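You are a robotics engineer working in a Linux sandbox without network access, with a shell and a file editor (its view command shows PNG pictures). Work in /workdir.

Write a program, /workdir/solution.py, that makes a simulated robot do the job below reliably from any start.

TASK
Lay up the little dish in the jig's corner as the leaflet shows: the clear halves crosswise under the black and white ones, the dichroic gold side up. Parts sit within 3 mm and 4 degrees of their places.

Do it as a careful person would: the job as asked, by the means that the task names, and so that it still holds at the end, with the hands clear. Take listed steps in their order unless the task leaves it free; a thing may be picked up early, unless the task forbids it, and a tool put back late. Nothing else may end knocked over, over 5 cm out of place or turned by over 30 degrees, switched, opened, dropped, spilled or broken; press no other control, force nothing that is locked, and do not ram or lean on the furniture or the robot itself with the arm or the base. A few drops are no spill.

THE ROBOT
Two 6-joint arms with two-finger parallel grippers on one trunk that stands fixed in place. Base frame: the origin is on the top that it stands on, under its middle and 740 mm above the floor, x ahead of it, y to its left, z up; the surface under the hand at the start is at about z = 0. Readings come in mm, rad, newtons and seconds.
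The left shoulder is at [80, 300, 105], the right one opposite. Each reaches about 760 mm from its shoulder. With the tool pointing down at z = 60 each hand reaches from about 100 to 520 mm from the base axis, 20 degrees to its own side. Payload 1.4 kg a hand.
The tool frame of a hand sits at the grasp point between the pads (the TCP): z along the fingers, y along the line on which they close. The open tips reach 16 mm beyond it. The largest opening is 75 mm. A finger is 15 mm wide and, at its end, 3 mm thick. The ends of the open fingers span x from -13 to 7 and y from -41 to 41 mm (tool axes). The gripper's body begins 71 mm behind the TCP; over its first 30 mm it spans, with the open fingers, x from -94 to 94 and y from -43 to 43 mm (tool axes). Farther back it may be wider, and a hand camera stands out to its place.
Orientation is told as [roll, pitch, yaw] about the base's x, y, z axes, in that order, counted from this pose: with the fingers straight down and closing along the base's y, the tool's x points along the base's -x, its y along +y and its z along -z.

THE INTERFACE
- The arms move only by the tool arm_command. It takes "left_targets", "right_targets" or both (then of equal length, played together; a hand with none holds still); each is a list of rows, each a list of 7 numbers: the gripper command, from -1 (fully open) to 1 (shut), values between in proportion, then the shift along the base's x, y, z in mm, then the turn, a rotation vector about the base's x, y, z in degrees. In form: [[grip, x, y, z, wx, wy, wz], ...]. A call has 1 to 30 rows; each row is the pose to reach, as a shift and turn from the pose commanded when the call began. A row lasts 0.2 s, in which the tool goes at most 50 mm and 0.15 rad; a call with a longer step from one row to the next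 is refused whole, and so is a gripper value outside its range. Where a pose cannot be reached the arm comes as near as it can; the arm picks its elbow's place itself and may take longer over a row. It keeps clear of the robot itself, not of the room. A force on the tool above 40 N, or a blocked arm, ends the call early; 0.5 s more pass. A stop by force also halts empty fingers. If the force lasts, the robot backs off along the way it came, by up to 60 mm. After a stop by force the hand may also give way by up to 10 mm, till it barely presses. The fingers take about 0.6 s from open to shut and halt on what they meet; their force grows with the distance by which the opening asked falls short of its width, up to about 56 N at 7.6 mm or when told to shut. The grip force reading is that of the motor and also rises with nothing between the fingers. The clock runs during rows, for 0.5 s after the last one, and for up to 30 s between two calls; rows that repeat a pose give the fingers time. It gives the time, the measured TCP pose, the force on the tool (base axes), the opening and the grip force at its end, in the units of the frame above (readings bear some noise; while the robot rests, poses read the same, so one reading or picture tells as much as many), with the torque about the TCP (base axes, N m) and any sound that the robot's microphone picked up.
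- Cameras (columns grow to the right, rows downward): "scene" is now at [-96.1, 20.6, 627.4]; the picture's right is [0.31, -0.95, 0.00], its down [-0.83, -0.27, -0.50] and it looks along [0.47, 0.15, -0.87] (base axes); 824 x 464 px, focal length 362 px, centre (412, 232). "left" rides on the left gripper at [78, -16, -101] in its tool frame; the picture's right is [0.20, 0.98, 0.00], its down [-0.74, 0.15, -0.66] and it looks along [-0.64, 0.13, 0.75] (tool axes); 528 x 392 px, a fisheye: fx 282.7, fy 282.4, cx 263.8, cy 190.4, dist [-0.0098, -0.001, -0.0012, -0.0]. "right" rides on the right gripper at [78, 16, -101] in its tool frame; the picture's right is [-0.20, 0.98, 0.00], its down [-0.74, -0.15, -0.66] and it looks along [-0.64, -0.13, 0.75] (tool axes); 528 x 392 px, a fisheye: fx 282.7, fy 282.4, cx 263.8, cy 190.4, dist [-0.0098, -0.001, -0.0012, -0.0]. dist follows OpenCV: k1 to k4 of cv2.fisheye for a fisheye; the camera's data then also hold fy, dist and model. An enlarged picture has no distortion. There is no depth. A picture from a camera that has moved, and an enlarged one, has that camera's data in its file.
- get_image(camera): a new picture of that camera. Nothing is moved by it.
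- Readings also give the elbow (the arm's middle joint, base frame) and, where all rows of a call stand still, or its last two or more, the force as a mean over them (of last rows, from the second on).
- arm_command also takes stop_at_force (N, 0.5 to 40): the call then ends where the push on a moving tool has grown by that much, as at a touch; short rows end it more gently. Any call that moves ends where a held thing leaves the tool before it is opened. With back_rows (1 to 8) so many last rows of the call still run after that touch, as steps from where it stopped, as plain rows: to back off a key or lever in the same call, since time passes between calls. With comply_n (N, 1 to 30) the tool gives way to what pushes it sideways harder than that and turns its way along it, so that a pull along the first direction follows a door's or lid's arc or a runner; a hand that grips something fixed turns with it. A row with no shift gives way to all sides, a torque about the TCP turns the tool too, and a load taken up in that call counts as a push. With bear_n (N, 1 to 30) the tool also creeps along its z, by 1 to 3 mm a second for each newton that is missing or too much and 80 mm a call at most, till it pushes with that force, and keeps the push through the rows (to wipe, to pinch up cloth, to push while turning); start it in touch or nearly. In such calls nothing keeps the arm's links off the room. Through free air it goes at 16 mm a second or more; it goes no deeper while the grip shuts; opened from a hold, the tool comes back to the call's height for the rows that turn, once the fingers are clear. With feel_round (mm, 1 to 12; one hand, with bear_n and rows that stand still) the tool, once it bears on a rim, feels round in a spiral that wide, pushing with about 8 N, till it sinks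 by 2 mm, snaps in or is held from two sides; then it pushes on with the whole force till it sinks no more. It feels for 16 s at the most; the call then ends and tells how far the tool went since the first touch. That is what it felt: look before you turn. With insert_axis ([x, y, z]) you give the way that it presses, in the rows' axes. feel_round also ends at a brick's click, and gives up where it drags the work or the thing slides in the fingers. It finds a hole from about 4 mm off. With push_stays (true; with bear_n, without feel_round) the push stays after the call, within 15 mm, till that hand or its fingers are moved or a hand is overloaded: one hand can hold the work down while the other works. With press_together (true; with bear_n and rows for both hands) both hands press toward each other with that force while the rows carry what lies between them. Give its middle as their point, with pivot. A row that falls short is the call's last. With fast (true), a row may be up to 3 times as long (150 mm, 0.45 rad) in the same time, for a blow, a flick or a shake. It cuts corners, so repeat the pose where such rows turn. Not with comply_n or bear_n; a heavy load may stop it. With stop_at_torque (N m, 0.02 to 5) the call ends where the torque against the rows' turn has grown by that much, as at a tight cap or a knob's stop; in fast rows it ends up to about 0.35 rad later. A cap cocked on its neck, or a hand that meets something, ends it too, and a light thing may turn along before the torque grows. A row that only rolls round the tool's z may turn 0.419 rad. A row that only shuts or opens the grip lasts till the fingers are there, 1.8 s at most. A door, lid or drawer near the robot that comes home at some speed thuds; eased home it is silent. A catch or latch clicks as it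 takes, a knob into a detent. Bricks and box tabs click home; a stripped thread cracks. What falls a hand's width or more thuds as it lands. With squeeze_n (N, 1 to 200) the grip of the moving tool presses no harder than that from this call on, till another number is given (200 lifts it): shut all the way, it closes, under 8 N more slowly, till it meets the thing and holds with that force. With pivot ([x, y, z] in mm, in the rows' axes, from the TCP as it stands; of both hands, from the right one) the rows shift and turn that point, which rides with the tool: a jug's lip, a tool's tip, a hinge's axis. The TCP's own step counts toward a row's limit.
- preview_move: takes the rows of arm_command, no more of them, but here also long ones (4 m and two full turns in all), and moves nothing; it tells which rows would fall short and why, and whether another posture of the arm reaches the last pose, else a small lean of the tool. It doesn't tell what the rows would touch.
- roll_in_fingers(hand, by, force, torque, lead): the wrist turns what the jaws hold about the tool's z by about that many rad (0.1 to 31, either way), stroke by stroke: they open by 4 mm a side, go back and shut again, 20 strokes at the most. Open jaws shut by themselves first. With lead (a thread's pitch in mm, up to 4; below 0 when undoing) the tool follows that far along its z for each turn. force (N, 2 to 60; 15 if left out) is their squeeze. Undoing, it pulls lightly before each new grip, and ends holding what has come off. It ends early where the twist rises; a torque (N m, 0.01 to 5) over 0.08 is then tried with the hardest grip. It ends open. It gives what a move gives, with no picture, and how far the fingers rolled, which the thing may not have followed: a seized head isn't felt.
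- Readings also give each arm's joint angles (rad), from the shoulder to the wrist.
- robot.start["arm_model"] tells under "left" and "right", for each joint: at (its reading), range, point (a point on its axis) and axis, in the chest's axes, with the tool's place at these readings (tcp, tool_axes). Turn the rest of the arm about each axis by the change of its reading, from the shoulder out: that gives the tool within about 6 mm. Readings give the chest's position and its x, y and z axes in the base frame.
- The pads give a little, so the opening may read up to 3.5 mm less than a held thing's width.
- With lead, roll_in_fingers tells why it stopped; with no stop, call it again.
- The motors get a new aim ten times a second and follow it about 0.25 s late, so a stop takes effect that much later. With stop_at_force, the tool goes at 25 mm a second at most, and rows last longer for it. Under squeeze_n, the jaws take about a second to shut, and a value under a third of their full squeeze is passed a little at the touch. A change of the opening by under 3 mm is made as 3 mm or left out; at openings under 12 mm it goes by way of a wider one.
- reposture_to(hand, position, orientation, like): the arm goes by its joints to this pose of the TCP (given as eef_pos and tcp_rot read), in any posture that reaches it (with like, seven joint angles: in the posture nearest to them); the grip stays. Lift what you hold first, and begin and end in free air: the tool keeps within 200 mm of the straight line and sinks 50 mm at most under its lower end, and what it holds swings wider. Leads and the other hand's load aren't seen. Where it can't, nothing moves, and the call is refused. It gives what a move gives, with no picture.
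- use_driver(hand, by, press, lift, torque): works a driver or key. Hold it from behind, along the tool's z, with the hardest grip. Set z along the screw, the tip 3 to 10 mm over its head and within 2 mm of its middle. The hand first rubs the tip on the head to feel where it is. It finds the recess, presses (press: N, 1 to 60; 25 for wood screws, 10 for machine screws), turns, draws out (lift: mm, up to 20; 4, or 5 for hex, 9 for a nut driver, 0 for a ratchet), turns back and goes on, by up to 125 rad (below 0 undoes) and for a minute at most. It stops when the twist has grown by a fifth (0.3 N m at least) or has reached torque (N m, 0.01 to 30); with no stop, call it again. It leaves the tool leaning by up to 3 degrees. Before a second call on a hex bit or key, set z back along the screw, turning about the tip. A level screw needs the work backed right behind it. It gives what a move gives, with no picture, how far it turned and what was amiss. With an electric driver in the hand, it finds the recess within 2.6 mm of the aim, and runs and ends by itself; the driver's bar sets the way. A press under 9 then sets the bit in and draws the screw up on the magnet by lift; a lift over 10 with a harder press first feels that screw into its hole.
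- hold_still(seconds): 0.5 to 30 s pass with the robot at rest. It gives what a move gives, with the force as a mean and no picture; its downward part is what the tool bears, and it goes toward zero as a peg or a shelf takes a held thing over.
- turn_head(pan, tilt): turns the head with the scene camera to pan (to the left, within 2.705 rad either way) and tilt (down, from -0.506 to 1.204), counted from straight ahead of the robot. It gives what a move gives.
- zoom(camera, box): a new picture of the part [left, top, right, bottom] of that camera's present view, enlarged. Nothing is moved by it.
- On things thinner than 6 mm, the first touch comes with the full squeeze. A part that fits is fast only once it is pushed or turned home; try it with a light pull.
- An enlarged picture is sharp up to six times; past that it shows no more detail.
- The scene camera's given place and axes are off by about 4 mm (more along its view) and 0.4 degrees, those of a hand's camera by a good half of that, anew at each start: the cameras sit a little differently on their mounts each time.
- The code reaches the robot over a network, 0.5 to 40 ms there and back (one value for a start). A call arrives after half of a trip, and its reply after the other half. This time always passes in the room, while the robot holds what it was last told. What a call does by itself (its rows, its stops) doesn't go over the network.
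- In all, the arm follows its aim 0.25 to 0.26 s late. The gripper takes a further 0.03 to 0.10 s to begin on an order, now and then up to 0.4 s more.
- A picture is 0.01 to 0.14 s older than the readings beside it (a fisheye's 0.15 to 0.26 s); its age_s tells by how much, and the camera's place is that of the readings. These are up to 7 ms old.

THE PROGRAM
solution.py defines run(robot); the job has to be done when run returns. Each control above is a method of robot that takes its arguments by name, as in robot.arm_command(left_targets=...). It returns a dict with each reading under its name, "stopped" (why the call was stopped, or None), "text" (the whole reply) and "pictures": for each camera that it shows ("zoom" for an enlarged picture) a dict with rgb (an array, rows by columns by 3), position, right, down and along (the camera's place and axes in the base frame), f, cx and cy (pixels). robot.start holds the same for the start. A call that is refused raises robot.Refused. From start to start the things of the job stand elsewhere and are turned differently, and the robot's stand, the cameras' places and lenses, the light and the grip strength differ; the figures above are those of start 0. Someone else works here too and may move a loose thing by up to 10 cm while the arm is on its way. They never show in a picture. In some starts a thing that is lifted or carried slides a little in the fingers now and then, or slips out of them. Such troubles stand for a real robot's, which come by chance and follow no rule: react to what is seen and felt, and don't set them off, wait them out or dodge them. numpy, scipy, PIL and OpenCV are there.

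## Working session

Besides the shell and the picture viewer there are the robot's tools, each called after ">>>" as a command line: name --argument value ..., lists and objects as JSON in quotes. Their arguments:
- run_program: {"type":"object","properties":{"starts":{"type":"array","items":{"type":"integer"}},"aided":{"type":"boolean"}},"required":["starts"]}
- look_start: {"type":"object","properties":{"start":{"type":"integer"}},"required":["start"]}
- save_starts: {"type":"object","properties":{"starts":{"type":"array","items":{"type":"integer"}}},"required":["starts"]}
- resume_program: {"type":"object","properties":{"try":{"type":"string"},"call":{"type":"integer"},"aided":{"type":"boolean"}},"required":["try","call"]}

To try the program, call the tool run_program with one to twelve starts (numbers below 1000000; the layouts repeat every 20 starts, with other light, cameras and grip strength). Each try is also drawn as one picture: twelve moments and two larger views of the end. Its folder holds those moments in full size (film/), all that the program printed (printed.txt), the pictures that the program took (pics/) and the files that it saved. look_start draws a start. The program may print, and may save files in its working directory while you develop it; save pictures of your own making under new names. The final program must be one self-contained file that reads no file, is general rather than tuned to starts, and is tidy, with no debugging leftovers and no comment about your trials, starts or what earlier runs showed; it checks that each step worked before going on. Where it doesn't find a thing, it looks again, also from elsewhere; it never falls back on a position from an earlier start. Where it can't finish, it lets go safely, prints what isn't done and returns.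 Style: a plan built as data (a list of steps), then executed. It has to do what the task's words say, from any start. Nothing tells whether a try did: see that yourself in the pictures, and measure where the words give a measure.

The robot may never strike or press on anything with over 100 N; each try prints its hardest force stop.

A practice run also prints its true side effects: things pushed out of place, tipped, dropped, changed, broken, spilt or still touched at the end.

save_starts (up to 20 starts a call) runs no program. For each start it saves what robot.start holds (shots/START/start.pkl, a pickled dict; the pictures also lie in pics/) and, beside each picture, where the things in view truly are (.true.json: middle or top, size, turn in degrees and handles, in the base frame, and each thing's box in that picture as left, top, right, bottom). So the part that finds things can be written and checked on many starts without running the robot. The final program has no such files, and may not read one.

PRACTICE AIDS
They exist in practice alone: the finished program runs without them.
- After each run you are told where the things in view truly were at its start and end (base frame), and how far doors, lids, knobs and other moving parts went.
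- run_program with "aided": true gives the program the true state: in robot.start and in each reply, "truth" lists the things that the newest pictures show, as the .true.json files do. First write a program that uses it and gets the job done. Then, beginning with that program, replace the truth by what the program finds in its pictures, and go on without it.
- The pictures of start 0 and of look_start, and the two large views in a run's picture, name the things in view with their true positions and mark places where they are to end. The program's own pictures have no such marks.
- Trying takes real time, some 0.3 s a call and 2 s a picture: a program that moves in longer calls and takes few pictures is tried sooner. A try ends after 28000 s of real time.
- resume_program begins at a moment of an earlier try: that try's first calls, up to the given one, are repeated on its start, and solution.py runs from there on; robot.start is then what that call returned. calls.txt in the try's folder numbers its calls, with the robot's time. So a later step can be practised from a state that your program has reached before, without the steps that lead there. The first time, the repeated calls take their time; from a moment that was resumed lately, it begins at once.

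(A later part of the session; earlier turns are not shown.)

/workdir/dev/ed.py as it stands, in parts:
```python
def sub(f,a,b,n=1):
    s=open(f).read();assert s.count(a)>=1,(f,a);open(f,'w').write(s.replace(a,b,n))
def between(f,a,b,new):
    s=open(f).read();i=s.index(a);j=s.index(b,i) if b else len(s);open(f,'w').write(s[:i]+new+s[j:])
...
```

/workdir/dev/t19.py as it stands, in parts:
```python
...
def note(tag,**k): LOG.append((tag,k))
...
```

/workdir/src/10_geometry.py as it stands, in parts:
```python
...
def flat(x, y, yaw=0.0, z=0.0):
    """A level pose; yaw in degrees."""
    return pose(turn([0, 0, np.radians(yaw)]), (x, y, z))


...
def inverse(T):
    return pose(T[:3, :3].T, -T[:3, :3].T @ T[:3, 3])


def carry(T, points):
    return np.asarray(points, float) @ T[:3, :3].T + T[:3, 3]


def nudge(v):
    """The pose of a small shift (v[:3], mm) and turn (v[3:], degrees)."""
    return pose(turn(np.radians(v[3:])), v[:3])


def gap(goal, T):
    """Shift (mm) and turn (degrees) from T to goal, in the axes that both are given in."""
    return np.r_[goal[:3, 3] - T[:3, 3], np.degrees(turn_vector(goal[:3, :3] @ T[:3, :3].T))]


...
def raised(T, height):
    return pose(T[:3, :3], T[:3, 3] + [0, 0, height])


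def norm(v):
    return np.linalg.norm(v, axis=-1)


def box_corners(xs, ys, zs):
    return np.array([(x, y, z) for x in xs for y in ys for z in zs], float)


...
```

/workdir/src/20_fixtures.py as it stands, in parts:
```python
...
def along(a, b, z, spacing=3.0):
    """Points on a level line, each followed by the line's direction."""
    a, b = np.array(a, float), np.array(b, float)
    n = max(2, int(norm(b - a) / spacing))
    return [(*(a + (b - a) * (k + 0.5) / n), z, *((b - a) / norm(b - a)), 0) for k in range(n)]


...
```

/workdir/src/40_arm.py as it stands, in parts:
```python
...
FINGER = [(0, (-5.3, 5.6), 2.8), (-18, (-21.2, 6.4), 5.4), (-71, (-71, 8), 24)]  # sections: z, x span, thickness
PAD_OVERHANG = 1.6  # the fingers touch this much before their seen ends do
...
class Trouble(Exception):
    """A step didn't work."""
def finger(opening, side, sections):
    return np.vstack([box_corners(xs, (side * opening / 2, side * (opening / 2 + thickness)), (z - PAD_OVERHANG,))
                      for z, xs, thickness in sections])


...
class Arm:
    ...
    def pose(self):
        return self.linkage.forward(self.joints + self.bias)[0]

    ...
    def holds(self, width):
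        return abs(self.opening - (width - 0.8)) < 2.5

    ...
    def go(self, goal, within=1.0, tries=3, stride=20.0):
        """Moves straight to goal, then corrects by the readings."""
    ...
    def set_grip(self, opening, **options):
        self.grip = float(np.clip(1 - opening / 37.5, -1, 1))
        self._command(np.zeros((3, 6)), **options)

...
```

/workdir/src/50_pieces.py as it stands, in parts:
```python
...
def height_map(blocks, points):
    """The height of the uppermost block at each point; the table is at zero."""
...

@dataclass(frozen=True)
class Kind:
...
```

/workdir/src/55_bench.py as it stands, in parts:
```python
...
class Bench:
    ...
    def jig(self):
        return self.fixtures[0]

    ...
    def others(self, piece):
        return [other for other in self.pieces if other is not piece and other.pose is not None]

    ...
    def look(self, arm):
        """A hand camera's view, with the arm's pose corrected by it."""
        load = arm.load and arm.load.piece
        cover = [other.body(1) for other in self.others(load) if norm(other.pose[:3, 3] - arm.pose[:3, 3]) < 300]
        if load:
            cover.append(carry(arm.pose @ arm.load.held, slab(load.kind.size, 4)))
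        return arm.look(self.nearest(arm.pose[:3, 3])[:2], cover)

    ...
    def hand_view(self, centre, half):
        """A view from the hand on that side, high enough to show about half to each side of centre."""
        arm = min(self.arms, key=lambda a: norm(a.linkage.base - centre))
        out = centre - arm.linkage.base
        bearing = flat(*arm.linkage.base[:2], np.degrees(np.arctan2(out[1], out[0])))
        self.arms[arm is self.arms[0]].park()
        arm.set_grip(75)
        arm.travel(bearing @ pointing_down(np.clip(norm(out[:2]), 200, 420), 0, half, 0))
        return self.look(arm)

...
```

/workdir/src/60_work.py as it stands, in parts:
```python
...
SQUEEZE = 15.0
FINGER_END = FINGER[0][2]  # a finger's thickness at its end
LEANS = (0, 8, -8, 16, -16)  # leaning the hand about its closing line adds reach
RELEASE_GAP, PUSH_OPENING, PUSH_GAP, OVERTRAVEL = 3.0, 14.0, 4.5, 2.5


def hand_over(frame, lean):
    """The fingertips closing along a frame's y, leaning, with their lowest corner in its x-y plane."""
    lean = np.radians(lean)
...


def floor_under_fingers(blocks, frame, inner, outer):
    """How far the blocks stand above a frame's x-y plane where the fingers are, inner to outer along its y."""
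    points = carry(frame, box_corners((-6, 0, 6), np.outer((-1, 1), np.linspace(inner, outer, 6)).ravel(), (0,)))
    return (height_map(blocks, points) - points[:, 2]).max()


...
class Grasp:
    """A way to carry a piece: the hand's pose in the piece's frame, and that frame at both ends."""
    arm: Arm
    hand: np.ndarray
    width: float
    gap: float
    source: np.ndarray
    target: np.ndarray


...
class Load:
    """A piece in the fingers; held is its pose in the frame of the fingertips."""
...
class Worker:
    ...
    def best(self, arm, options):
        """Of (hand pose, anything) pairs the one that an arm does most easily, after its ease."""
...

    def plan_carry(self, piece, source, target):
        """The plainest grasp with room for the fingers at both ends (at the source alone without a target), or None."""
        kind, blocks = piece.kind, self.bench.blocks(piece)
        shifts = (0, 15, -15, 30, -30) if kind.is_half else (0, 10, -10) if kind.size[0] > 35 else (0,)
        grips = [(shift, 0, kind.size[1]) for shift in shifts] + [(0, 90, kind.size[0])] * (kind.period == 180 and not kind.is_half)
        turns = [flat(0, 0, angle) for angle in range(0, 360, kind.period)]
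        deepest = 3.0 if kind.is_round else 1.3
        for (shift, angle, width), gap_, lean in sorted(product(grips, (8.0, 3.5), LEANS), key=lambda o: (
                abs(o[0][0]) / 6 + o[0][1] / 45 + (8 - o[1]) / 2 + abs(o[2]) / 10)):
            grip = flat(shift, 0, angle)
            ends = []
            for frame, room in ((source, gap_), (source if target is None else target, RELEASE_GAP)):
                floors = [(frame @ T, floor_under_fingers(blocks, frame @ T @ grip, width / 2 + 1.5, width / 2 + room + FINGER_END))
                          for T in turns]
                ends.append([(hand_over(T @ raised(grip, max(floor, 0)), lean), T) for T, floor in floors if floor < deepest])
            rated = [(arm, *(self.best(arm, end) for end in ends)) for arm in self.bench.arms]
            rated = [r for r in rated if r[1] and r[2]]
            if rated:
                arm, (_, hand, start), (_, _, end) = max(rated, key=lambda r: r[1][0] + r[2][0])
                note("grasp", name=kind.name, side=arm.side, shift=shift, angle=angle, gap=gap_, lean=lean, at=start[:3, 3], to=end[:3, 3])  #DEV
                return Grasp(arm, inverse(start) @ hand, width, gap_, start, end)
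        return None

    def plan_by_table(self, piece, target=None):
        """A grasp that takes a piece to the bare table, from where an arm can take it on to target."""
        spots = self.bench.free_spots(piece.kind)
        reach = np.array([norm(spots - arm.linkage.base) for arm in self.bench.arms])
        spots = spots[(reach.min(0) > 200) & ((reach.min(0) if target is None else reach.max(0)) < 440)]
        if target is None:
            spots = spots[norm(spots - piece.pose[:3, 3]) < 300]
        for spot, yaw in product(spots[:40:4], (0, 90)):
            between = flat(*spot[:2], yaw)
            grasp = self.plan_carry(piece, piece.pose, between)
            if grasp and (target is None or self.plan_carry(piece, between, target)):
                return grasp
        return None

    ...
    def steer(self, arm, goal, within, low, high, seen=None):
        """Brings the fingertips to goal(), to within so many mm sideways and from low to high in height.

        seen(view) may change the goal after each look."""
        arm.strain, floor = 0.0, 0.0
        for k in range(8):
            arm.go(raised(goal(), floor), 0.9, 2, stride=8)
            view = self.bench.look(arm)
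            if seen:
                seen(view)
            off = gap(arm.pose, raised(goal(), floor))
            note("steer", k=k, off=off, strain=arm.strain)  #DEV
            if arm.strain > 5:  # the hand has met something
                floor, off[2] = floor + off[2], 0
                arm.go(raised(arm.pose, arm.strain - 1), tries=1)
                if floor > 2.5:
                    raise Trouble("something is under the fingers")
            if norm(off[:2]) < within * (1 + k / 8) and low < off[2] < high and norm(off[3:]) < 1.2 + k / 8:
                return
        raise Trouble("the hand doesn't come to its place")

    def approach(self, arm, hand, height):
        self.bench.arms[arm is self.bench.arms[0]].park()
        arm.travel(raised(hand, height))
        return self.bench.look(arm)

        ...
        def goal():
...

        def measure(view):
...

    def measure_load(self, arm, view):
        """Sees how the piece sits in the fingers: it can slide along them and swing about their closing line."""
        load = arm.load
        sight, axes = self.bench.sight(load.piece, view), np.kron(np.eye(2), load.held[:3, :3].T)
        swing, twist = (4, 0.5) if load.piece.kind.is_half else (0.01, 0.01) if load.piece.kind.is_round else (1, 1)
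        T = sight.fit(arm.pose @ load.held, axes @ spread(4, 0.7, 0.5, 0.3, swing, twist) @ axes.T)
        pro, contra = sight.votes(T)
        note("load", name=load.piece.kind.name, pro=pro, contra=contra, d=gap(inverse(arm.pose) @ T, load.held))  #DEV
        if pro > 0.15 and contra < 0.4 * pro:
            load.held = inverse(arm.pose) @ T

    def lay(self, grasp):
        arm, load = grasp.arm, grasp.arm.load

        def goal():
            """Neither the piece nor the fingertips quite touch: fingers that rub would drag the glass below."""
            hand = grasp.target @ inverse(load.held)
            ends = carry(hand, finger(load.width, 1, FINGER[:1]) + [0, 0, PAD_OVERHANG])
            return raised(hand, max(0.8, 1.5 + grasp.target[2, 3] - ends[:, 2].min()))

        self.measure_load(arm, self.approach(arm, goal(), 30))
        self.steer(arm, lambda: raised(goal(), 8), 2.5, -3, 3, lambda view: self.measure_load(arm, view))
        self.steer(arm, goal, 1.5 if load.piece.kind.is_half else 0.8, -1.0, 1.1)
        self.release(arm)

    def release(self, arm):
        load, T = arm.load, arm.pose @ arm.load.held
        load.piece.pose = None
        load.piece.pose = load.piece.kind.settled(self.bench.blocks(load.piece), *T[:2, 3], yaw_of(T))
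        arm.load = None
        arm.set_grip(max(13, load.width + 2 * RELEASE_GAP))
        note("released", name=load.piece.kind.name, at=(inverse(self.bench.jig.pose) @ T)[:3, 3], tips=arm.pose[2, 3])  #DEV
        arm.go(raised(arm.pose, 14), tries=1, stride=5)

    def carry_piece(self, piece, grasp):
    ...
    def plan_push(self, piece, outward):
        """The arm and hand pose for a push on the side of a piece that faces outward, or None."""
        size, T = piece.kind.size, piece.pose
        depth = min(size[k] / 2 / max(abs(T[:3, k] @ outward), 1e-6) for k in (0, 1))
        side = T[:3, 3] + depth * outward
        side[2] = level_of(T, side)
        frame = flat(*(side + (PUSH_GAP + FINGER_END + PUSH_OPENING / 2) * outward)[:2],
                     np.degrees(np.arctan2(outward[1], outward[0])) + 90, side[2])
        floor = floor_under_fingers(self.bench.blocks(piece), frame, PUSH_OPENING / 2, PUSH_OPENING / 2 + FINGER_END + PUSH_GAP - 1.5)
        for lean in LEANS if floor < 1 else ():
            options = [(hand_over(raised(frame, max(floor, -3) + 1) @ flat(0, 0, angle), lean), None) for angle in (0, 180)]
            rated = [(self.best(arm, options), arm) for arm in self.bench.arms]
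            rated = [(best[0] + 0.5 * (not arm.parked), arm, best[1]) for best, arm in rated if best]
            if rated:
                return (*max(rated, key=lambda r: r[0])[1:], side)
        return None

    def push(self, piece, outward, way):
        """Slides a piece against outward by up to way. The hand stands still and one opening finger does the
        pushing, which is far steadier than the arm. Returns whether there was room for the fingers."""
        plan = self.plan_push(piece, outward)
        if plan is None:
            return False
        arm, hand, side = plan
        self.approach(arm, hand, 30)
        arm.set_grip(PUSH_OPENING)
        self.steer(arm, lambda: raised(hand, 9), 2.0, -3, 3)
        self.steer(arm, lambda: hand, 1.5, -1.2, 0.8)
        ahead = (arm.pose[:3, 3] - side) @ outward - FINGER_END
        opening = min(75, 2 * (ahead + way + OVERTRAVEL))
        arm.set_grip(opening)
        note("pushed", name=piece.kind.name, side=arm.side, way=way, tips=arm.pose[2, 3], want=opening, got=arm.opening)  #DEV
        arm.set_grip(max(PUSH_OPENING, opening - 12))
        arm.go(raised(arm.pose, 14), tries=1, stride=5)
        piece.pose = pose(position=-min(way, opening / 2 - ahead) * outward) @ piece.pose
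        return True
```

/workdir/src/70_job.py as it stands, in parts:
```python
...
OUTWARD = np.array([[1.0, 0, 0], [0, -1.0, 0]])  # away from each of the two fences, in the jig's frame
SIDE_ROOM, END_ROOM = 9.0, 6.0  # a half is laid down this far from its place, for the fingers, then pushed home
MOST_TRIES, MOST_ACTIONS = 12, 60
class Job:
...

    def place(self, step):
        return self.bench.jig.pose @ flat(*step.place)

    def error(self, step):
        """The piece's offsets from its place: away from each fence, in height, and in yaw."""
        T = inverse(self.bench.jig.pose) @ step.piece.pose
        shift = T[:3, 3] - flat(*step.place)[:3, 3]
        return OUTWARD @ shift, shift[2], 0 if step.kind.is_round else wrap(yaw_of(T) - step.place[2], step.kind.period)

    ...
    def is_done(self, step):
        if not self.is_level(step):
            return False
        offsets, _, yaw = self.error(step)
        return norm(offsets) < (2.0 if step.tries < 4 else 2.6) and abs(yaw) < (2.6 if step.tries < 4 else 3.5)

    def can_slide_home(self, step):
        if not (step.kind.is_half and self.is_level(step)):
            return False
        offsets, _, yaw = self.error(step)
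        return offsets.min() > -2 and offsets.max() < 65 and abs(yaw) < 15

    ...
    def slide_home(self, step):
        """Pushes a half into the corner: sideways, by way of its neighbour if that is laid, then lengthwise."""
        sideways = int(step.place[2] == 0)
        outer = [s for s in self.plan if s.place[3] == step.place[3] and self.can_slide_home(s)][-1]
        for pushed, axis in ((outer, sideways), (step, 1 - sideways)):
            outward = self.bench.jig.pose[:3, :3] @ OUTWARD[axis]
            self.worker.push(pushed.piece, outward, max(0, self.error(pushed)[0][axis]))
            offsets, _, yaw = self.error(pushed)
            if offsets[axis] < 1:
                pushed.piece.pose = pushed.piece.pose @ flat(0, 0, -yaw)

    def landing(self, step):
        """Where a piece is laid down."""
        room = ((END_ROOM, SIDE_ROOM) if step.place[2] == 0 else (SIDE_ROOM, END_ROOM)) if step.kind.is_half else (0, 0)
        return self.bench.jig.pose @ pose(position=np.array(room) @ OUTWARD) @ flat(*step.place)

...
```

```bash
cd /workdir && cat src/25_survey.py src/30_kinematics.py build.py dev/hook.py dev/ed.py dev/res.py dev/n.py; ls dev runs
```

```text
# ---------------------------------------------------------------- finding them with the head camera

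TABLE_MIDDLE, TABLE_HALF, SURVEY_GRAIN = flat(300, 0, z=11), (260, 800), 2.0


def stuff_maps(rgb, seen):
    """How much each cell of a top view looks like table, wood, mat and paper."""
    blue = blueness(rgb)
    table, warm = ramp(blue, 0.04, 0.1) * seen, ramp(-blue, 0.035, 0.075) * seen
    level = rgb.sum(2) / np.median(rgb[table > 0.9].sum(1))
    return table, warm, (1 - table) * (1 - warm) * seen * ramp(-level, -0.95, -0.8), (1 - table) * seen * ramp(level, 0.95, 1.15)


def grid(half, grain, yaw):
    """The coordinates of a square kernel's cells in axes turned by yaw."""
    x, y = np.meshgrid(*[np.arange(-int(half / grain), int(half / grain) + 1) * grain] * 2)
    c, s = np.cos(np.radians(yaw)), np.sin(np.radians(yaw))
    return c * x + s * y, c * y - s * x


def mean_over(mask):
    return (mask / mask.sum()).astype(np.float32)


def correlate(image, kernel):
    return cv2.filter2D(image.astype(np.float32), -1, kernel.astype(np.float32), borderType=cv2.BORDER_CONSTANT)


def jig_score(maps, yaw):
    table, warm, _, light = maps
    x, y = grid(135, SURVEY_GRAIN, yaw)
    d = np.maximum(abs(x), abs(y)) - 83.5
    board, paper, fence = mean_over(d < -1), mean_over((d < 0) & (x > -57) & (y < 57)), mean_over((d < 0) & ((x < -60) | (y > 60)))
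    return (correlate(table, mean_over((d > 3) & (d < 12)) - 2 * board) + correlate(warm, 0.5 * paper - 0.3 * fence)
            + correlate(light, 0.5 * board))


def rest_score(maps, yaw):
    table, warm, dark, _ = maps
    x, y = grid(165, SURVEY_GRAIN, yaw)
    d = np.maximum(abs(x) - 135, abs(y) - 62)
    board = mean_over(d < -1)
    return (correlate(table, mean_over((d > 3) & (d < 12)) - 2 * board) + correlate(warm, mean_over((d < 0) & (d > -5)) - 0.5 * board)
            + correlate(dark, 0.5 * mean_over(d < -6)))


def peaks(scores, yaws, frame, grain, apart, count):
    """The best poses in a stack of score maps (one a yaw, centred on frame), with their scores."""
    best, found = scores.max(0), []
    for _ in range(count):
        row, column = np.unravel_index(best.argmax(), best.shape)
        x, y = (np.array([column, row]) - np.array(best.shape[::-1]) // 2) * grain
        found.append((frame @ flat(x, y, yaws[scores[:, row, column].argmax()]), best[row, column]))
        cv2.circle(best, (int(column), int(row)), int(apart / grain), -99, -1)
    return found


def guess_fixtures(view):
    """Likely jigs and rests in a picture of the whole table, the best first."""
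    maps = stuff_maps(*view.top_view(view.rgb, TABLE_MIDDLE, TABLE_HALF, SURVEY_GRAIN))
    ground, guesses = raised(TABLE_MIDDLE, -TABLE_MIDDLE[2, 3]), []
    for name, boxes, marks, score, yaws, count in (("jig", JIG_BOXES, JIG_MARKS, jig_score, range(0, 360, 5), 2),
                                                   ("rest", REST_BOXES, (), rest_score, range(0, 180, 4), 4)):
        scores = np.array([score(maps, yaw) for yaw in yaws])
        middle = flat(*np.add(*boxes[0][:2])[:2] / 2)
        guesses += [Fixture(name, boxes, where @ inverse(middle), marks)
                    for where, value in peaks(scores, yaws, ground, SURVEY_GRAIN, 110, count) if value > 0.7]
    return guesses


def zoom_on(robot, view, points):
    """An enlarged picture of the part of the head camera's view that holds these points."""
    px, size = view.pixels(points), np.array(view.free.shape[::-1])
    half = size / 2 * np.clip((np.ptp(px, axis=0) / size).max(), 1 / 6, 1)
    centre = np.clip((px.min(0) + px.max(0)) / 2, half, size - half)
    return View(robot.zoom(camera="scene", box=[int(v) for v in (*(centre - half), *(centre + half))])["pictures"]["zoom"])


def find_fixtures(robot, view, known):
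    """The further jigs and rests in the head camera's view whose edges bear a closer look."""
    found = list(known)
    for guess in guess_fixtures(view):
        alike = sum(other.name == guess.name for other in found)
        if alike == (1 if guess.name == "jig" else 2) or not all(40 < f.distance(guess.centre) < 700 for f in found):
            continue
        close = zoom_on(robot, view, carry(guess.pose, box_corners(*zip(guess.low[0] - 25, guess.high[0] + 25))))
        x, _, count, share = guess.match(close, lambda v: inverse(guess.pose @ flat(*v)) @ close.pose,
                                         spread(8, 8, 4), (16, 8, 5, 4, 3), slack=1.6)
        guess.pose = guess.pose @ flat(*x)
        note("fixture", name=guess.name, at=guess.centre[:2], yaw=yaw_of(guess.pose), x=x, count=count, share=share)  #DEV
        if count > 80 and share > 0.2:
            found.append(guess)
    return found[len(known):]


# ---------------------------------------------------------------- an arm's joints

TIP = pose(position=(1, 0, 16))  # the middle between the fingertips, in the tool frame
TOOL_DOWN = np.diag([-1.0, 1.0, -1.0])
JOINTS = [0, 1, 3, 4, 5, 6]  # the readings that belong to real joints


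def tip_reading(reply, side):
    rotation = Rotation.from_euler("xyz", reply[side + "_tcp_rot"]).as_matrix() @ TOOL_DOWN
    return pose(rotation, reply[side + "_eef_pos"]) @ TIP


class Linkage:
    """Forward and inverse kinematics of the fingertips, from the arm's model."""

    def __init__(self, start, side):
        model = start["arm_model"][side]
        chest = pose(np.array(start["chest axes"]).T, start["chest position"])
        self.home, self.limits = np.array(model["at"])[JOINTS], np.array(model["range"])[JOINTS]
        self.points = carry(chest, np.array(model["point"])[JOINTS])
        axes = np.array(model["axis"])[JOINTS] @ chest[:3, :3].T
        self.axes = axes / norm(axes)[:, None]
        self.tip = tip_reading(start, side)
        self.base = self.points[0] * [1, 1, 0]
        self.span = norm(self.points[2] - self.points[1]) + norm(self.points[3] - self.points[2])

    def forward(self, q):
        """The tips' pose, the Jacobian (mm and degrees a radian) and the joints' places."""
        T, axes, points = np.eye(4), [], []
        for axis, point, angle in zip(self.axes, self.points, q - self.home):
            axes.append(T[:3, :3] @ axis)
            points.append(carry(T, point))
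            R = turn(axis * angle)
            T = T @ pose(R, point - R @ point)
        T, axes, points = T @ self.tip, np.array(axes), np.array(points)
        return T, np.hstack([np.cross(axes, T[:3, 3] - points), np.degrees(axes)]).T, points

    def solve(self, goal, seed=None):
        """Joint angles for a pose of the tips (limits aside), or None."""
        if seed is None:
            seed = self.home.copy()
            out = goal[:3, 3] - self.base
            bearing = np.arctan2(out[1], out[0])
            roll = np.radians(wrap(yaw_of(goal) + 180 - np.degrees(bearing)))
            seed[[0, 5]] = bearing * np.sign(self.axes[0, 2]), roll * np.sign(self.axes[5, 2])
        q, weights = np.array(seed, float), np.array([1, 1, 1, 4, 4, 4])
        for _ in range(25):
            T, J, _ = self.forward(q)
            miss, J = gap(goal, T) * weights, J * weights[:, None]
            if norm(miss) < 0.02:
                return q
            step = np.linalg.solve(J.T @ J + 20 * np.eye(6), J.T @ miss)
            q = q + step * min(1, 0.4 / np.abs(step).max())
        return None

    def room(self, goal):
        """How far (rad) the posture for a pose stays from the joints' limits and from a straight arm."""
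        q = self.solve(goal)
        if q is None:
            return -1.0
        points = self.forward(q)[2]
        bend = 2 * np.arccos(min(1.0, norm(points[3] - points[1]) / self.span))
        return min((q - self.limits[:, 0]).min(), (self.limits[:, 1] - q).min(), (bend - 0.3) / 2)


import glob,sys
mode=sys.argv[1] if len(sys.argv)>1 else 'dev'
s=''.join(open(f).read().rstrip('\n')+'\n\n\n' for f in sorted(glob.glob('/workdir/src/[0-7]*.py'))).rstrip('\n')+'\n'
if mode=='final': s=''.join(l for l in s.splitlines(True) if not l.rstrip().endswith('#DEV'))
else: s+='\n'+(open(mode).read() if mode!='dev' else '')+'\n'+open('/workdir/dev/hook.py').read()
compile(s,'solution.py','exec');open('/workdir/solution.py','w').write(s);print(len(s.splitlines()),'lines')
import pickle, time, traceback
NOTES=[];LINES=[];PICS=[0];QUIET={'move','look','truth'};SHOTS=[0]
np.set_printoptions(suppress=True,precision=1,linewidth=200)
def note(tag,**k):
    if 'reply' in k: k['reply']={a:b for a,b in k['reply'].items() if a not in('pictures','text','arm_model')}
    k['call']=PICS[0];k['shot']=SHOTS[0];NOTES.append((tag,k))
    if tag not in QUIET or k.get('stopped'):
        LINES.append(' '.join(map(str,(PICS[0],tag,*[f"{a}={b:.2f}" if isinstance(b,(float,np.floating)) else f"{a}={b}" for a,b in k.items() if a not in('shot','call','reply','cover') and not(isinstance(b,np.ndarray) and b.ndim>1)]))))
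class Counting:
    def __init__(s,r): s.r=r;s.start=r.start;s.Refused=r.Refused;s.truth=[]
    def __getattr__(s,n):
        f=getattr(s.r,n)
        def g(**k):
            out=f(**k);PICS[0]+=1;SHOTS[0]+=n in('get_image','zoom')
            if out.get('truth'): s.truth=out['truth'];NOTES.append(('truth',dict(call=PICS[0],shot=SHOTS[0],things=out['truth'])))
            return out
        return g
_run=run
def run(robot):
    try: _run(Counting(robot))
    except Exception: print(traceback.format_exc()[-500:])
    pickle.dump(NOTES,open('notes.pkl','wb'))
    open('notes.txt','w').write('\n'.join(LINES)+'\n')
def sub(f,a,b,n=1):
    s=open(f).read();assert s.count(a)>=1,(f,a);open(f,'w').write(s.replace(a,b,n))
def between(f,a,b,new):
    s=open(f).read();i=s.index(a);j=s.index(b,i) if b else len(s);open(f,'w').write(s[:i]+new+s[j:])
G,F,S,K,A,P,B,W,J=['/workdir/src/'+n+'.py' for n in '10_geometry 20_fixtures 25_survey 30_kinematics 40_arm 50_pieces 55_bench 60_work 70_job'.split()]
"""summary of a batch: python3 dev/res.py 012"""
import glob,sys,pickle,os,numpy as np
from collections import Counter
for d in sorted(glob.glob(f'/workdir/runs/{sys.argv[1]}_*')):
    if not os.path.exists(d+'/notes.pkl'): print(d,'no notes',os.listdir(d));continue
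    N=pickle.load(open(d+'/notes.pkl','rb'));c=Counter(t for t,k in N)
    print(os.path.basename(d),'calls',N[-1][1]['call'],'pics',N[-1][1]['shot'],'grips',c['gripped'],'pushes',c['pushed'],'|',*[f"{k['call']}:{k['why']};" for t,k in N if t=='TROUBLE'])
"""python3 dev/n.py run from to [tags...] : compact notes"""
import pickle,sys,glob,numpy as np
np.set_printoptions(suppress=True,precision=1,linewidth=200)
N=pickle.load(open(glob.glob(f'/workdir/runs/{sys.argv[1]}')[0]+'/notes.pkl','rb'));a,b=int(sys.argv[2]),int(sys.argv[3]);tags=sys.argv[4:]
skip={x[1:] for x in tags if x[0]=='-'}|{'move','truth','look','fixture','jig_view','mount'};tags=[x for x in tags if x[0]!='-']
for t,k in N:
    if a<=k['call']<=b and (t in tags if tags else t not in skip):
        f=lambda v:f'{v:.2f}' if isinstance(v,(float,np.floating)) else ' '.join(str(v).split())
        print(f"{k['call']}/{k['shot']}",t,*[f(v) if x in('name','why') else f'{x}={f(v)}' for x,v in k.items() if x not in('shot','call','reply','cover') and not(isinstance(v,np.ndarray) and v.ndim>1)])
dev:
D.npy
T5.pkl
VS.pkl
a.png
all0.png
all1.png
all2.png
all3.png
b.png
core.py
data.py
ed.py
geo.py
hook.py
ident.pkl
jv.py
layouts.pkl
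lays.py
lib0.py
mv.py
n.py
p.py
res.py
s_off.png
s_sheet.png
t1.py
t10.py
t11.py
t12.py
t13.py
t14.py
t15.py
t16.py
t17.py
t18.py
t19.py
t2.py
t20.py
t21.py
t22.py
t23.py
t24.py
t25.py
t26.py
t27.py
t28.py
t3.py
t4.py
t5.py
t6.py
t7.py
t8.py
t9.py
tl.py
trk.py
v1.py
x1.py
x2.py
x3.py
x_settle.py

runs:
002_start15
003_start15
004_start15
005_start15
006_start15
006_start2
007_start15
008_start15
009_start15
010_start1
010_start12
010_start18
010_start2
010_start5
010_start7
011_start22
011_start26
011_start29
011_start33
011_start34
011_start35
012_start20
012_start27
012_start32
012_start55
013_start20
013_start27
013_start32
013_start55
014_start32
```

View /workdir/start0/pics/000_scene.png

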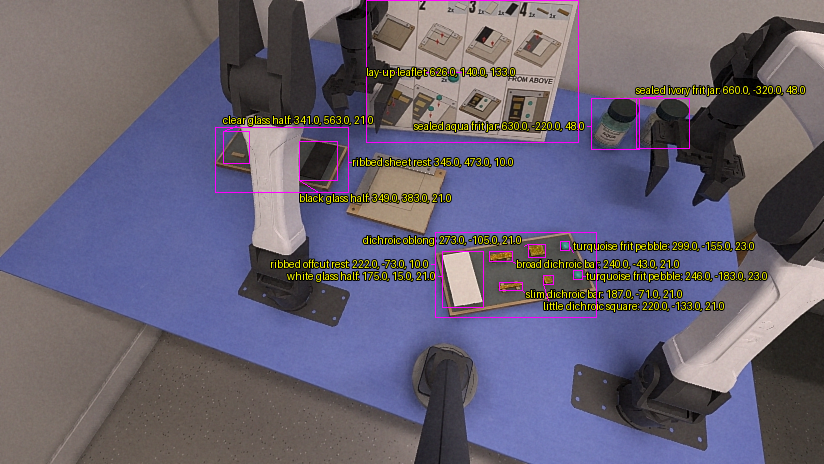

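```bash
cd /workdir && cp -r src src_bak_013 && python3 - <<'E'
exec(open('/workdir/dev/ed.py').read())
sub(W,'''RELEASE_GAP, PUSH_OPENING, PUSH_GAP, OVERTRAVEL = 3.0, 14.0, 4.5, 2.5
''','''WIDE_GAP, NARROW_GAP, RELEASE_GAP = 8.0, 3.5, 3.0  # from each open finger to the piece
PUSH_OPENING, PUSH_GAP, PUSH_ROLL, OVERTRAVEL = 14.0, 4.5, 5.0, 2.5
SHALLOWEST = 2.1  # with the fingertips higher than this over a piece's underside, the grip is unsafe
# The fingertips' height over what is under them, and how far below and above that they may be. Fingers that
# rub on loose glass drag it along.
ON_FIRM, ON_LOOSE = (-0.8, -1.2, 1.3), (1.3, -0.5, 0.5)
''')
sub(W,'''    gap: float
    source''','''    gap: float
    window: tuple
    source''')
between(W,'''    def plan_carry(''','''    def plan_by_table(''','''    def plan_carry(self, piece, source, target):
        """The plainest grasp with room for the fingers at both ends (at the source alone without a target), or None."""
        kind, blocks, loose = piece.kind, self.bench.blocks(piece), [other.block for other in self.bench.others(piece)]
        shifts = (0, 15, -15, 30, -30) if kind.is_half else (0, 10, -10) if kind.size[0] > 35 else (0,)
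        grips = [(shift, 0, kind.size[1]) for shift in shifts] + [(0, 90, kind.size[0])] * (kind.period == 180 and not kind.is_half)
        turns = [flat(0, 0, angle) for angle in range(0, 360, kind.period)]
        for (shift, angle, width), gap_, lean in sorted(product(grips, (WIDE_GAP, NARROW_GAP), LEANS), key=lambda o: (
                abs(o[0][0]) / 6 + o[0][1] / 45 + (WIDE_GAP - o[1]) / 2 + abs(o[2]) / 10)):
            grip, starts, ends = flat(shift, 0, angle), [], []
            for T in turns:
                floor = floor_under_fingers(blocks, source @ T @ grip, width, gap_)
                on_glass = source[2, 3] > 2 and floor_under_fingers(loose, source @ T @ grip, width, gap_) > -2
                height, *window = ON_LOOSE if on_glass else ON_FIRM
                if floor < 1 and not (on_glass and gap_ == WIDE_GAP):
                    starts.append((hand_over(source @ T @ raised(grip, max(floor, 0) + height), lean), (source @ T, window)))
                end = (source if target is None else target) @ T
                if floor_under_fingers(blocks, end @ grip, width, RELEASE_GAP) < 1.3:
                    ends.append((hand_over(end @ grip, lean), end))
            rated = [(arm, self.best(arm, starts), self.best(arm, ends)) for arm in self.bench.arms]
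            rated = [r for r in rated if r[1] and r[2]]
            if rated:
                arm, (_, hand, (start, window)), (_, _, end) = max(rated, key=lambda r: r[1][0] + r[2][0])
                note("grasp", name=kind.name, side=arm.side, shift=shift, angle=angle, gap=gap_, lean=lean, at=start[:3, 3], to=end[:3, 3])  #DEV
                return Grasp(arm, inverse(start) @ hand, width, gap_, window, start, end)
        return None

''')
between(W,'''def floor_under_fingers(''','''@dataclass''','''def floor_under_fingers(blocks, frame, opening, room):
    """How far the blocks stand above a frame's x-y plane where fingers sweep that close along its y from room further out."""
    reach = opening / 2 + np.linspace(1.5, room + FINGER_END, 6)
    points = carry(frame, box_corners((-6, 0, 6), (*-reach, *reach), (0,)))
    return (height_map(blocks, points) - points[:, 2]).max()


''')
between(W,'''        arm.strain, floor = 0.0, 0.0''','''    def approach(''','''        def there(slack):
            off = gap(arm.pose, raised(goal(), floor))
            return norm(off[:2]) < within * slack and low * slack < off[2] < high * slack and norm(off[3:]) < 1.2 * slack

        arm.strain, floor = 0.0, 0.0
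        for slack in 1 + np.arange(8) / 10:
            for _ in range(4):
                arm.go(raised(goal(), floor), tries=1, stride=8)
                if there(slack) or arm.strain > 5:
                    break
            view = self.bench.look(arm)
            if seen:
                seen(view)
            note("steer", k=slack, off=gap(arm.pose, raised(goal(), floor)), strain=arm.strain)  #DEV
            if arm.strain > 5:  # the hand has met something
                floor = arm.pose[2, 3] - goal()[2, 3]
                arm.go(raised(arm.pose, arm.strain - 2.5), tries=1)
                if floor > 3.5:
                    raise Trouble("something is under the fingers")
            if there(slack):
                return
        raise Trouble("the hand doesn't come to its place")

''')
between(W,'''        arm.set_grip(75)
        measure(self.approach''','''    def measure_load(''','''        opening = min(75, grasp.width + 2 * grasp.gap)
        arm.set_grip(75)
        measure(self.approach(arm, goal(), 50))
        arm.set_grip(opening)
        for _ in range(3):
            self.steer(arm, lambda: raised(goal(), 14), 2.5, -3, 3, measure)
            self.steer(arm, goal, 1.2, *grasp.window, check)
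            arm.set_grip(0, squeeze_n=SQUEEZE)
            arm.set_grip(0)
            off = (inverse(goal()) @ arm.pose)[:3, 3]
            hand = grasp.hand @ pose(position=off * [1, 0, 1])
            note("gripped", name=piece.kind.name, opening=arm.opening, off=off, tips=lowest(hand, grasp.width))  #DEV
            if arm.holds(grasp.width) and lowest(hand, grasp.width) < SHALLOWEST:
                arm.load = Load(piece, inverse(hand), grasp.width)
                return
            arm.set_grip(max(13, opening))
            arm.go(raised(arm.pose, 14), tries=1, stride=5)
        raise Trouble(f"the fingers missed the {piece.kind.name}")

''')
sub(W,'''def floor_under_fingers(''','''def lowest(hand, opening):
    """The height of the fingertips' lowest corner."""
    corners = np.vstack([finger(opening, side, FINGER[:1]) for side in (-1, 1)]) + [0, 0, PAD_OVERHANG]
    return carry(hand, corners)[:, 2].min()


def floor_under_fingers(''')
between(W,'''            ends = carry(hand, finger(load''','''        self.measure_load(arm, self.approach''','''            return raised(hand, max(0.8, 2 + grasp.target[2, 3] - lowest(hand, load.width)))

''')
sub(W,"else 0.8, -1.0, 1.1)","else 0.8, -0.8, 1.2)")
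between(W,'''        floor = floor_under_fingers(self.bench.blocks(piece), frame, PUSH''','''            rated = [(self.best(arm, options)''','''        floor = floor_under_fingers(self.bench.blocks(piece), frame, PUSH_OPENING - 3, PUSH_GAP)
        frame = raised(frame, max(floor, -3) + 1.7) @ nudge([0, 0, 0, -PUSH_ROLL, 0, 0])  # the idle finger stays high
        for lean in LEANS if floor < 1 else ():
            options = [(hand_over(frame @ flat(0, 0, angle), lean), None) for angle in (0, 180)]
''')
between(W,'''        ahead = (arm.pose[:3, 3] - side)''','''        arm.go(raised(arm.pose, 14), tries=1, stride=5)
        piece.pose = pose(''','''        before = arm.pose[:3, 3]
        ahead = (before - side) @ outward - FINGER_END
        opening = min(75, 2 * (ahead + way + OVERTRAVEL))
        arm.set_grip(opening)
        yielded = max(0, (arm.pose[:3, 3] - before) @ outward)
        note("pushed", name=piece.kind.name, side=arm.side, way=way, tips=lowest(arm.pose, arm.opening), want=opening, got=arm.opening, yielded=yielded)  #DEV
        arm.set_grip(max(PUSH_OPENING, arm.opening - 2 * (yielded + 1.6)))
''')
sub(J,'''        return self.bench.jig.pose @ flat(*step.place)

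''','''        return self.bench.jig.pose @ PLAY @ flat(*step.place)

''')
sub(J,'''        T = inverse(self.bench.jig.pose) @ step.piece.pose
''','''        T = inverse(self.bench.jig.pose @ PLAY) @ step.piece.pose
''')
sub(J,'''        return OUTWARD @ shift, shift[2], 0 if''','''        offsets = OUTWARD @ shift
        if step.kind.is_half:  # the fences let it come no nearer
            offsets = np.where(offsets > -3.5, np.maximum(offsets, 0), offsets)
        return offsets, shift[2], 0 if''')
sub(J,"return norm(offsets) < (2.0 if step.tries < 4 else 2.6) and abs(yaw) < (2.6 if step.tries < 4 else 3.5)",
"""near, straight = (2.8, 3.5) if step.tries > 3 else (2.0, 2.5) if step.kind.is_half else (2.5, 3.0)
        return norm(offsets) < near and abs(yaw) < straight""")
sub(J,"offsets.min() > -2 and","offsets.min() >= 0 and")
sub(J,"return self.bench.jig.pose @ pose(position=np.array(room)","return self.bench.jig.pose @ PLAY @ pose(position=np.array(room)")
sub(J,"SIDE_ROOM, END_ROOM =","PLAY = flat(0.4, -0.4)  # the places begin this far from the fences\nSIDE_ROOM, END_ROOM =")
sub(J,"max(0, self.error(pushed)[0][axis])","self.error(pushed)[0][axis]")
between(J,"    def place(self, step):","    def error(","")
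E
grep -n "self.place(" src/*.py; python3 build.py; cat dev/t19.py; cat dev/core.py dev/data.py; cat dev/lays.py dev/tl.py
```

```text
1606 lines
exec(open('/workdir/dev/core.py').read())
D=pickle.load(open('/workdir/dev/layouts.pkl','rb'))
LOG=[]
def note(tag,**k): LOG.append((tag,k))
class R:
    def __init__(s,n): s.start=pickle.load(open(f'/workdir/shots/{n}/start.pkl','rb'))
def fake(n):
    job=Job(R(n),make_plan());b=job.bench;j,sh,off=D[n]
    b.fixtures=[Fixture('jig',JIG_BOXES,flat(min((390,340),key=lambda v:abs(v-j[0]-59)),round((j[1]+59)/50)*50,-90),JIG_MARKS)]+[Fixture('rest',REST_BOXES,flat(*x['centre'][:2],x['yaw'])) for x in(sh,off)]
    at=[(1,0,0,90),(1,-90,0,90),(1,90,0,90),(2,-100,0,90),(2,-18,30,0),(2,-18,-30,0),(2,52,30,0),(2,52,-30,0),(2,108,30,0),(2,108,-30,0)]
    for s,(i,*a) in zip(job.plan,at): s.piece.pose=b.fixtures[i].pose@flat(*a,19)
    for r in b.fixtures[1:]: r.ribs=[(inverse(r.pose)@w,z) for p in b.pieces if r.distance(p.pose[:3,3])<0 for w,z in p.kind.ribs_under(p.pose)]
    return job
if __name__=='__main__':
  for n in range(20):
    job=fake(n);w=job.worker;out=[];t0=time.time()
    for s in job.plan:
        g=w.plan_carry(s.piece,s.piece.pose,job.landing(s));k=LOG[-1][1] if g else None
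        o=(g.arm.side[0].upper()+''.join(f'{a[0]}{k[a]:g}' for a in('shift','angle','lean') if k[a])+('g' if k['gap']<8 else '')) if g else '--'
        s.piece.pose=job.landing(s)
        if s.kind.is_half:
            for ax in(0,1):
                p=w.plan_push(s.piece,job.bench.jig.pose[:3,:3]@OUTWARD[ax]);o+=('x' if p is None else p[0].side[0]+(f'{tilt_of(p[1]):.0f}' if tilt_of(p[1])>1 else ''))
        s.piece.pose=job.place(s);out.append(o)
    print(n,job.bench.jig.pose[:2,3],*out,f'{time.time()-t0:.0f}s')
import glob,pickle,json,sys,time
def note(*a,**k): pass
for f in sorted(glob.glob('/workdir/src/[0-7]*.py')): exec(compile(open(f).read(),f,'exec'))
np.set_printoptions(suppress=True,precision=2,linewidth=170)
def show(ims,cols,name='a',k=1):
    ims=[cv2.resize(np.clip(i,0,255).astype(np.uint8),None,fx=k,fy=k,interpolation=cv2.INTER_CUBIC) for i in ims]
    ims=[np.dstack([i]*3) if i.ndim==2 else i for i in ims]
    h=max(i.shape[0] for i in ims);w=max(i.shape[1] for i in ims)
    ims=[np.pad(i,((0,h-i.shape[0]+2),(0,w-i.shape[1]+2),(0,0))) for i in ims]
    while len(ims)%cols: ims.append(ims[0]*0)
    cv2.imwrite(f'/workdir/dev/{name}.png',np.vstack([np.hstack(ims[i:i+cols]) for i in range(0,len(ims),cols)])[...,::-1])
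exec(open('/workdir/dev/core.py').read())
import os,functools
@functools.lru_cache(None)
def notes(run): return pickle.load(open(glob.glob(f'/workdir/runs/{run}')[0]+'/notes.pkl','rb'))
@functools.lru_cache(None)
def files(run): return sorted([f for f in glob.glob(f'/workdir/runs/{run}/pics/*.png') if not os.path.basename(f).startswith('000')],key=lambda f:int(os.path.basename(f).split('_')[0]))
def picture(run,shot):
    f=files(run)[shot-1];d=json.load(open(f[:-4]+'.json'));d['rgb']=cv2.imread(f)[...,::-1].copy();return d
def looks(run): return {k['shot']:k for t,k in notes(run) if t=='look'}
def truth(run,shot): return ([k['things'] for t,k in notes(run) if t=='truth' and k['shot']==shot]+[[]])[0]
def handview(run,shot):
    k=looks(run)[shot];v=View(picture(run,shot));v.pose=k['tips']@k['mount'];v.k=k
    parts=[PALM]+[finger(k['opening'],side,sec) for side in(-1,1) for sec in(FINGER[:2],FINGER[1:])]
    return v.without(v.covered([carry(k['tips'],p) for p in parts],4))
def label(im,t):
    im=np.clip(im*(170/np.percentile(im,85)),0,255).astype(np.uint8).copy();cv2.putText(im,str(t),(5,20),0,.6,(255,255,0),2);return im
def tpose(x): 
    T=flat(*x['centre'][:2],x['yaw']+(90 if x['size'][1]>x['size'][0] else 0),x['foot_top_z'][0]);return T
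def true_frame(run,F,kind):
    """maps the true base frame to mine, by way of a fixture"""
    if kind=='jig':
        J=F;x0=min((390,340),key=lambda v:abs(v-J[0,3]));y0=round(J[1,3]/50)*50
        return J@inverse(flat(x0,y0,-90))
    rs=[x for t,k in notes(run) if t=='truth' for x in k['things'] if 'rest' in x['name'] and norm(np.array(x['centre'][:2])-F[:2,3])<30]
    return pose(position=(*(F[:2,3]-rs[0]['centre'][:2]),0)) if rs else np.eye(4)
def reg(run,shot,J,kind='jig'):
    fx=Fixture(kind,JIG_BOXES,J,JIG_MARKS) if kind=='jig' else Fixture(kind,REST_BOXES,J)
    v=View(picture(run,shot));x,c,n,sh=fx.match(v,lambda y:inverse(J)@moved(v.pose,y),spread([4]*3,[.4]*3),(8,4,3,3),1.6);v.pose=moved(v.pose,x);return v
KINDS={'clear':CLEAR,'black':BLACK,'white':WHITE,'broad':BROAD,'slim':SLIM,'oblong':OBLONG,'square':SQUARE,'pebble':PEBBLE}
def kind_of(name): return next((v for k,v in KINDS.items() if k in name and 'rest' not in name),None)
def fixtures(run):
    F=[]
    for t,k in notes(run):
        if t=='fixture' and k['count']>80 and k['share']>.2:
            if k['name']=='jig': F.append(Fixture('jig',JIG_BOXES,flat(*k['at'],k['yaw'])@flat(-58.95,58.95),JIG_MARKS))
            else: F.append(Fixture('rest',REST_BOXES,flat(*k['at'],k['yaw'])))
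    out=[]
    for f in F:
        if all(norm(f.centre-g.centre)>100 for g in out): out.append(f)
    return out[:3]
def err(T,U,kind):
    return np.r_[T[:3,3]-U[:3,3],0 if kind.is_round else wrap(yaw_of(T)-yaw_of(U),kind.period),tilt_of(T)]
@functools.lru_cache(None)
def world(run):
    F=fixtures(run);things=[x for t,k in notes(run) if t=='truth' for x in k['things']]
    for f in F[1:]:
        G=true_frame(run,f.pose,'rest');seen={}
        for x in things:
            kd=kind_of(x['name'])
            if kd and x['foot_top_z'][0]==19 and x['tilt']==0 and f.distance(np.array(x['centre']))<0:
                same=seen.setdefault(kd,[])
                if len(same)<(2 if kd in(CLEAR,PEBBLE) else 1) and all(norm(T[:2,3]-(G@tpose(x))[:2,3])>40 for T in same): same.append(G@tpose(x))
        f.ribs=[(inverse(f.pose)@w,s) for kd,Ts in seen.items() for T in Ts for w,s in kd.ribs_under(T)]
    return F
def blank_of(run):
    k=[k for t,k in notes(run) if t=='first' and k['name']=='jig']
    return reg(run,k[0]['shot'] if k else 4,world(run)[0].pose)
def truth_pose(x,G):
    kd=kind_of(x['name']);T=G@tpose(x);T[2,3]=sum(x['foot_top_z'])/2-kd.size[2]/2;return T
def anyview(run,shot):
    if shot in looks(run): return handview(run,shot)
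    v=View(picture(run,shot));jv=[k for t,k in notes(run) if t=='jig_view' and k['shot']==shot]
    if jv: v.pose=jv[0]['pose']
    return v
def enhanced(v,T,half=(85,60),g=.5):
    im,seen=v.top_view(np.log(v.rgb[...,0]+6),T,half,g);return (np.clip(128+(blur(im,.7)-blur(im,10))*900,0,255)*(.5+.5*seen))[::-1]
"""each lay: hand's estimate, head's measure, truth (jig frame, less the goal)"""
exec(open('/workdir/dev/data.py').read())
np.set_printoptions(precision=1)
for d in sorted(glob.glob(f'/workdir/runs/{sys.argv[1]}')):
    run=os.path.basename(d);N=notes(run);J=fixtures(run)[0].pose;G=inverse(J)@true_frame(run,J,'jig');plan=make_plan();loads=[];side=''
    for i,(t,k) in enumerate(N):
        if t=='grasp': loads=[];side=k['side'][0]
        if t=='gripped': g=k
        if t=='load': loads.append(k['d'][:3].round(1) if k['pro']>.15 and k['contra']<.4*k['pro'] else None)
        if t!='released' or 'half' in k['name']: continue
        st=min([s for s in plan if s.kind.name==k['name']],key=lambda s:norm(k['at'][:2]-s.place[:2]));goal=np.array(st.place[:2])
        if norm(k['at'][:2]-goal)>6: continue
        jv=next((kk for tt,kk in N[i:] if tt=='jig_view'),None)
        if not jv: continue
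        c=[carry(inverse(J),kk['pose'][:3,3])[:2]-goal for tt,kk in N[i:] if tt in('confirm','search') and kk['shot']==jv['shot'] and kk['name']==k['name']]
        tr=[(carry(G,x['centre'])[:2]-goal,wrap(x['yaw']+(90 if x['size'][1]>x['size'][0] else 0)+90,st.kind.period)) for x in truth(run,jv['shot']) if kind_of(x['name']) is st.kind]
        tr=min(tr,key=lambda v:norm(v[0])) if tr else ('','')
        print(run[9:],k['call'],side,k['name'][:6].ljust(6),'hand',k['at'][:2]-goal,'z',round(k['at'][2]-18,1),'tips',round(k['tips']-18,1),'head',min(c,key=norm) if c else '','true',tr[0],tr[1] if not st.kind.is_round else '','grip',g['off'],'load',*loads)
"""truth timeline: prints a thing whenever it changes while not being carried"""
import pickle,sys,numpy as np
N=pickle.load(open(f'/workdir/runs/{sys.argv[1]}/notes.pkl','rb'));a,b=int(sys.argv[2]),int(sys.argv[3]);key=sys.argv[4]
last=None;tips=None
for i,(t,k) in enumerate(N):
    if not a<=k['call']<=b: continue
    if t=='truth':
        cur=[(*[int(v) for v in x['centre']],int(x['yaw']),x['tilt']) for x in k['things'] if key in x['name']]
        lk=[kk for tt,kk in N[i:i+4] if tt=='look' and kk['call']==k['call']]
        if cur!=last: print(k['call'],k['shot'],cur,'tips',lk[-1]['tips'][:3,3].round(1) if lk else '',lk[-1]['opening'] if lk else '')
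        last=cur
    elif t in('grip','down','pushed','job'): print(k['call'],t)
```

```bash
cd /workdir && sed -i 's/s.piece.pose=job.place(s)/s.piece.pose=job.bench.jig.pose@PLAY@flat(*s.place)/' dev/t19.py && time python3 dev/t19.py
```

```text
0 [390. 250.] Ll5l5 Ll5l5 Ll5l5 Ll5l5 L L Ll8 L -- -- 4s
1 [390. 100.] Ll5l5 Ll5l5 Ll5l5 Rl5r5 Rl16 Rl8 Rl16 Rl8 R R 1s
2 [390.  50.] Lr5r5 Ll5r5 Ll5l5 Rr5r5 Rl8 R R R R R 0s
3 [390. 250.] Ll5l5 Ll5l5 Ll5l5 Ll5l5 L L L L Ll16 Ll16 1s
4 [390. 150.] Ll5l5 Ll5l5 Ll5l5 Ll5l5 L L Ll16 Rl-8 Rl16 R 2s
5 [390.  50.] Lr5r5 Ll5r5 Ll5l5 Rr5r5 Rl8 R R R R R 0s
6 [340. 100.] Ll5l5 Ll5l5 Ll5l5 Rl5r5 Rl8 R Rl8 R R R 0s
7 [ 390. -150.] Rr5r5 Rr5r5 Rr5r5 Rr5r5 R R R R R R 0s
8 [390. 100.] Ll5l5 Ll5l5 Ll5l5 Rl5r5 Rl16 Rl8 Rl16 Rl8 R R 1s
9 [390. 100.] Ll5l5 Ll5l5 Ll5l5 Rl5r5 Rl16 Rl8 Rl16 Rl8 R R 1s
10 [390. 250.] Ll5l5 Ll5l5 Ll5l5 Ll5l5 L L Ll8 L -- L 2s
11 [390. 250.] Ll5l5 Ll5l5 Ll5l5 Ll5l5 Ll8 L Ll16 L -- Ll-16 2s
12 [390.  50.] Lr5r5 Ll5r5 Ll5l5 Rr5r5 Rl8 R R R R R 0s
13 [ 390. -150.] Rr5r5 Rr5r5 Rr5r5 Rr5r5 R R R R R R 0s
14 [340. 100.] Ll5l5 Ll5l5 Ll5l5 Rl5r5 Rl8 R Rl8 R R R 0s
15 [390.  50.] Lr5r5 Ll5r5 Ll5l5 Rr5r5 Rl8 R R R R R 0s
16 [ 390. -150.] Rr5r5 Rr5r5 Rr5r5 Rr5r5 R R R R R R 0s
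17 [390. 200.] Ll5l5 Ll5l5 Ll5l5 Ll5l5 Ll16 Ll8 La90l-16 Ll-8 -- Rl-8 3s
18 [390. 100.] Ll5l5 Ll5l5 Ll5l5 Rl5r5 Rl16 Rl8 Rl16 Rl8 R R 1s
19 [390. 200.] Ll5l5 Ll5l5 Ll5l5 Ll5l5 L L Ll16 Ll16 -- Rl-8 2s
real	0m23.174s
user	0m23.148s
sys	0m0.152s
```

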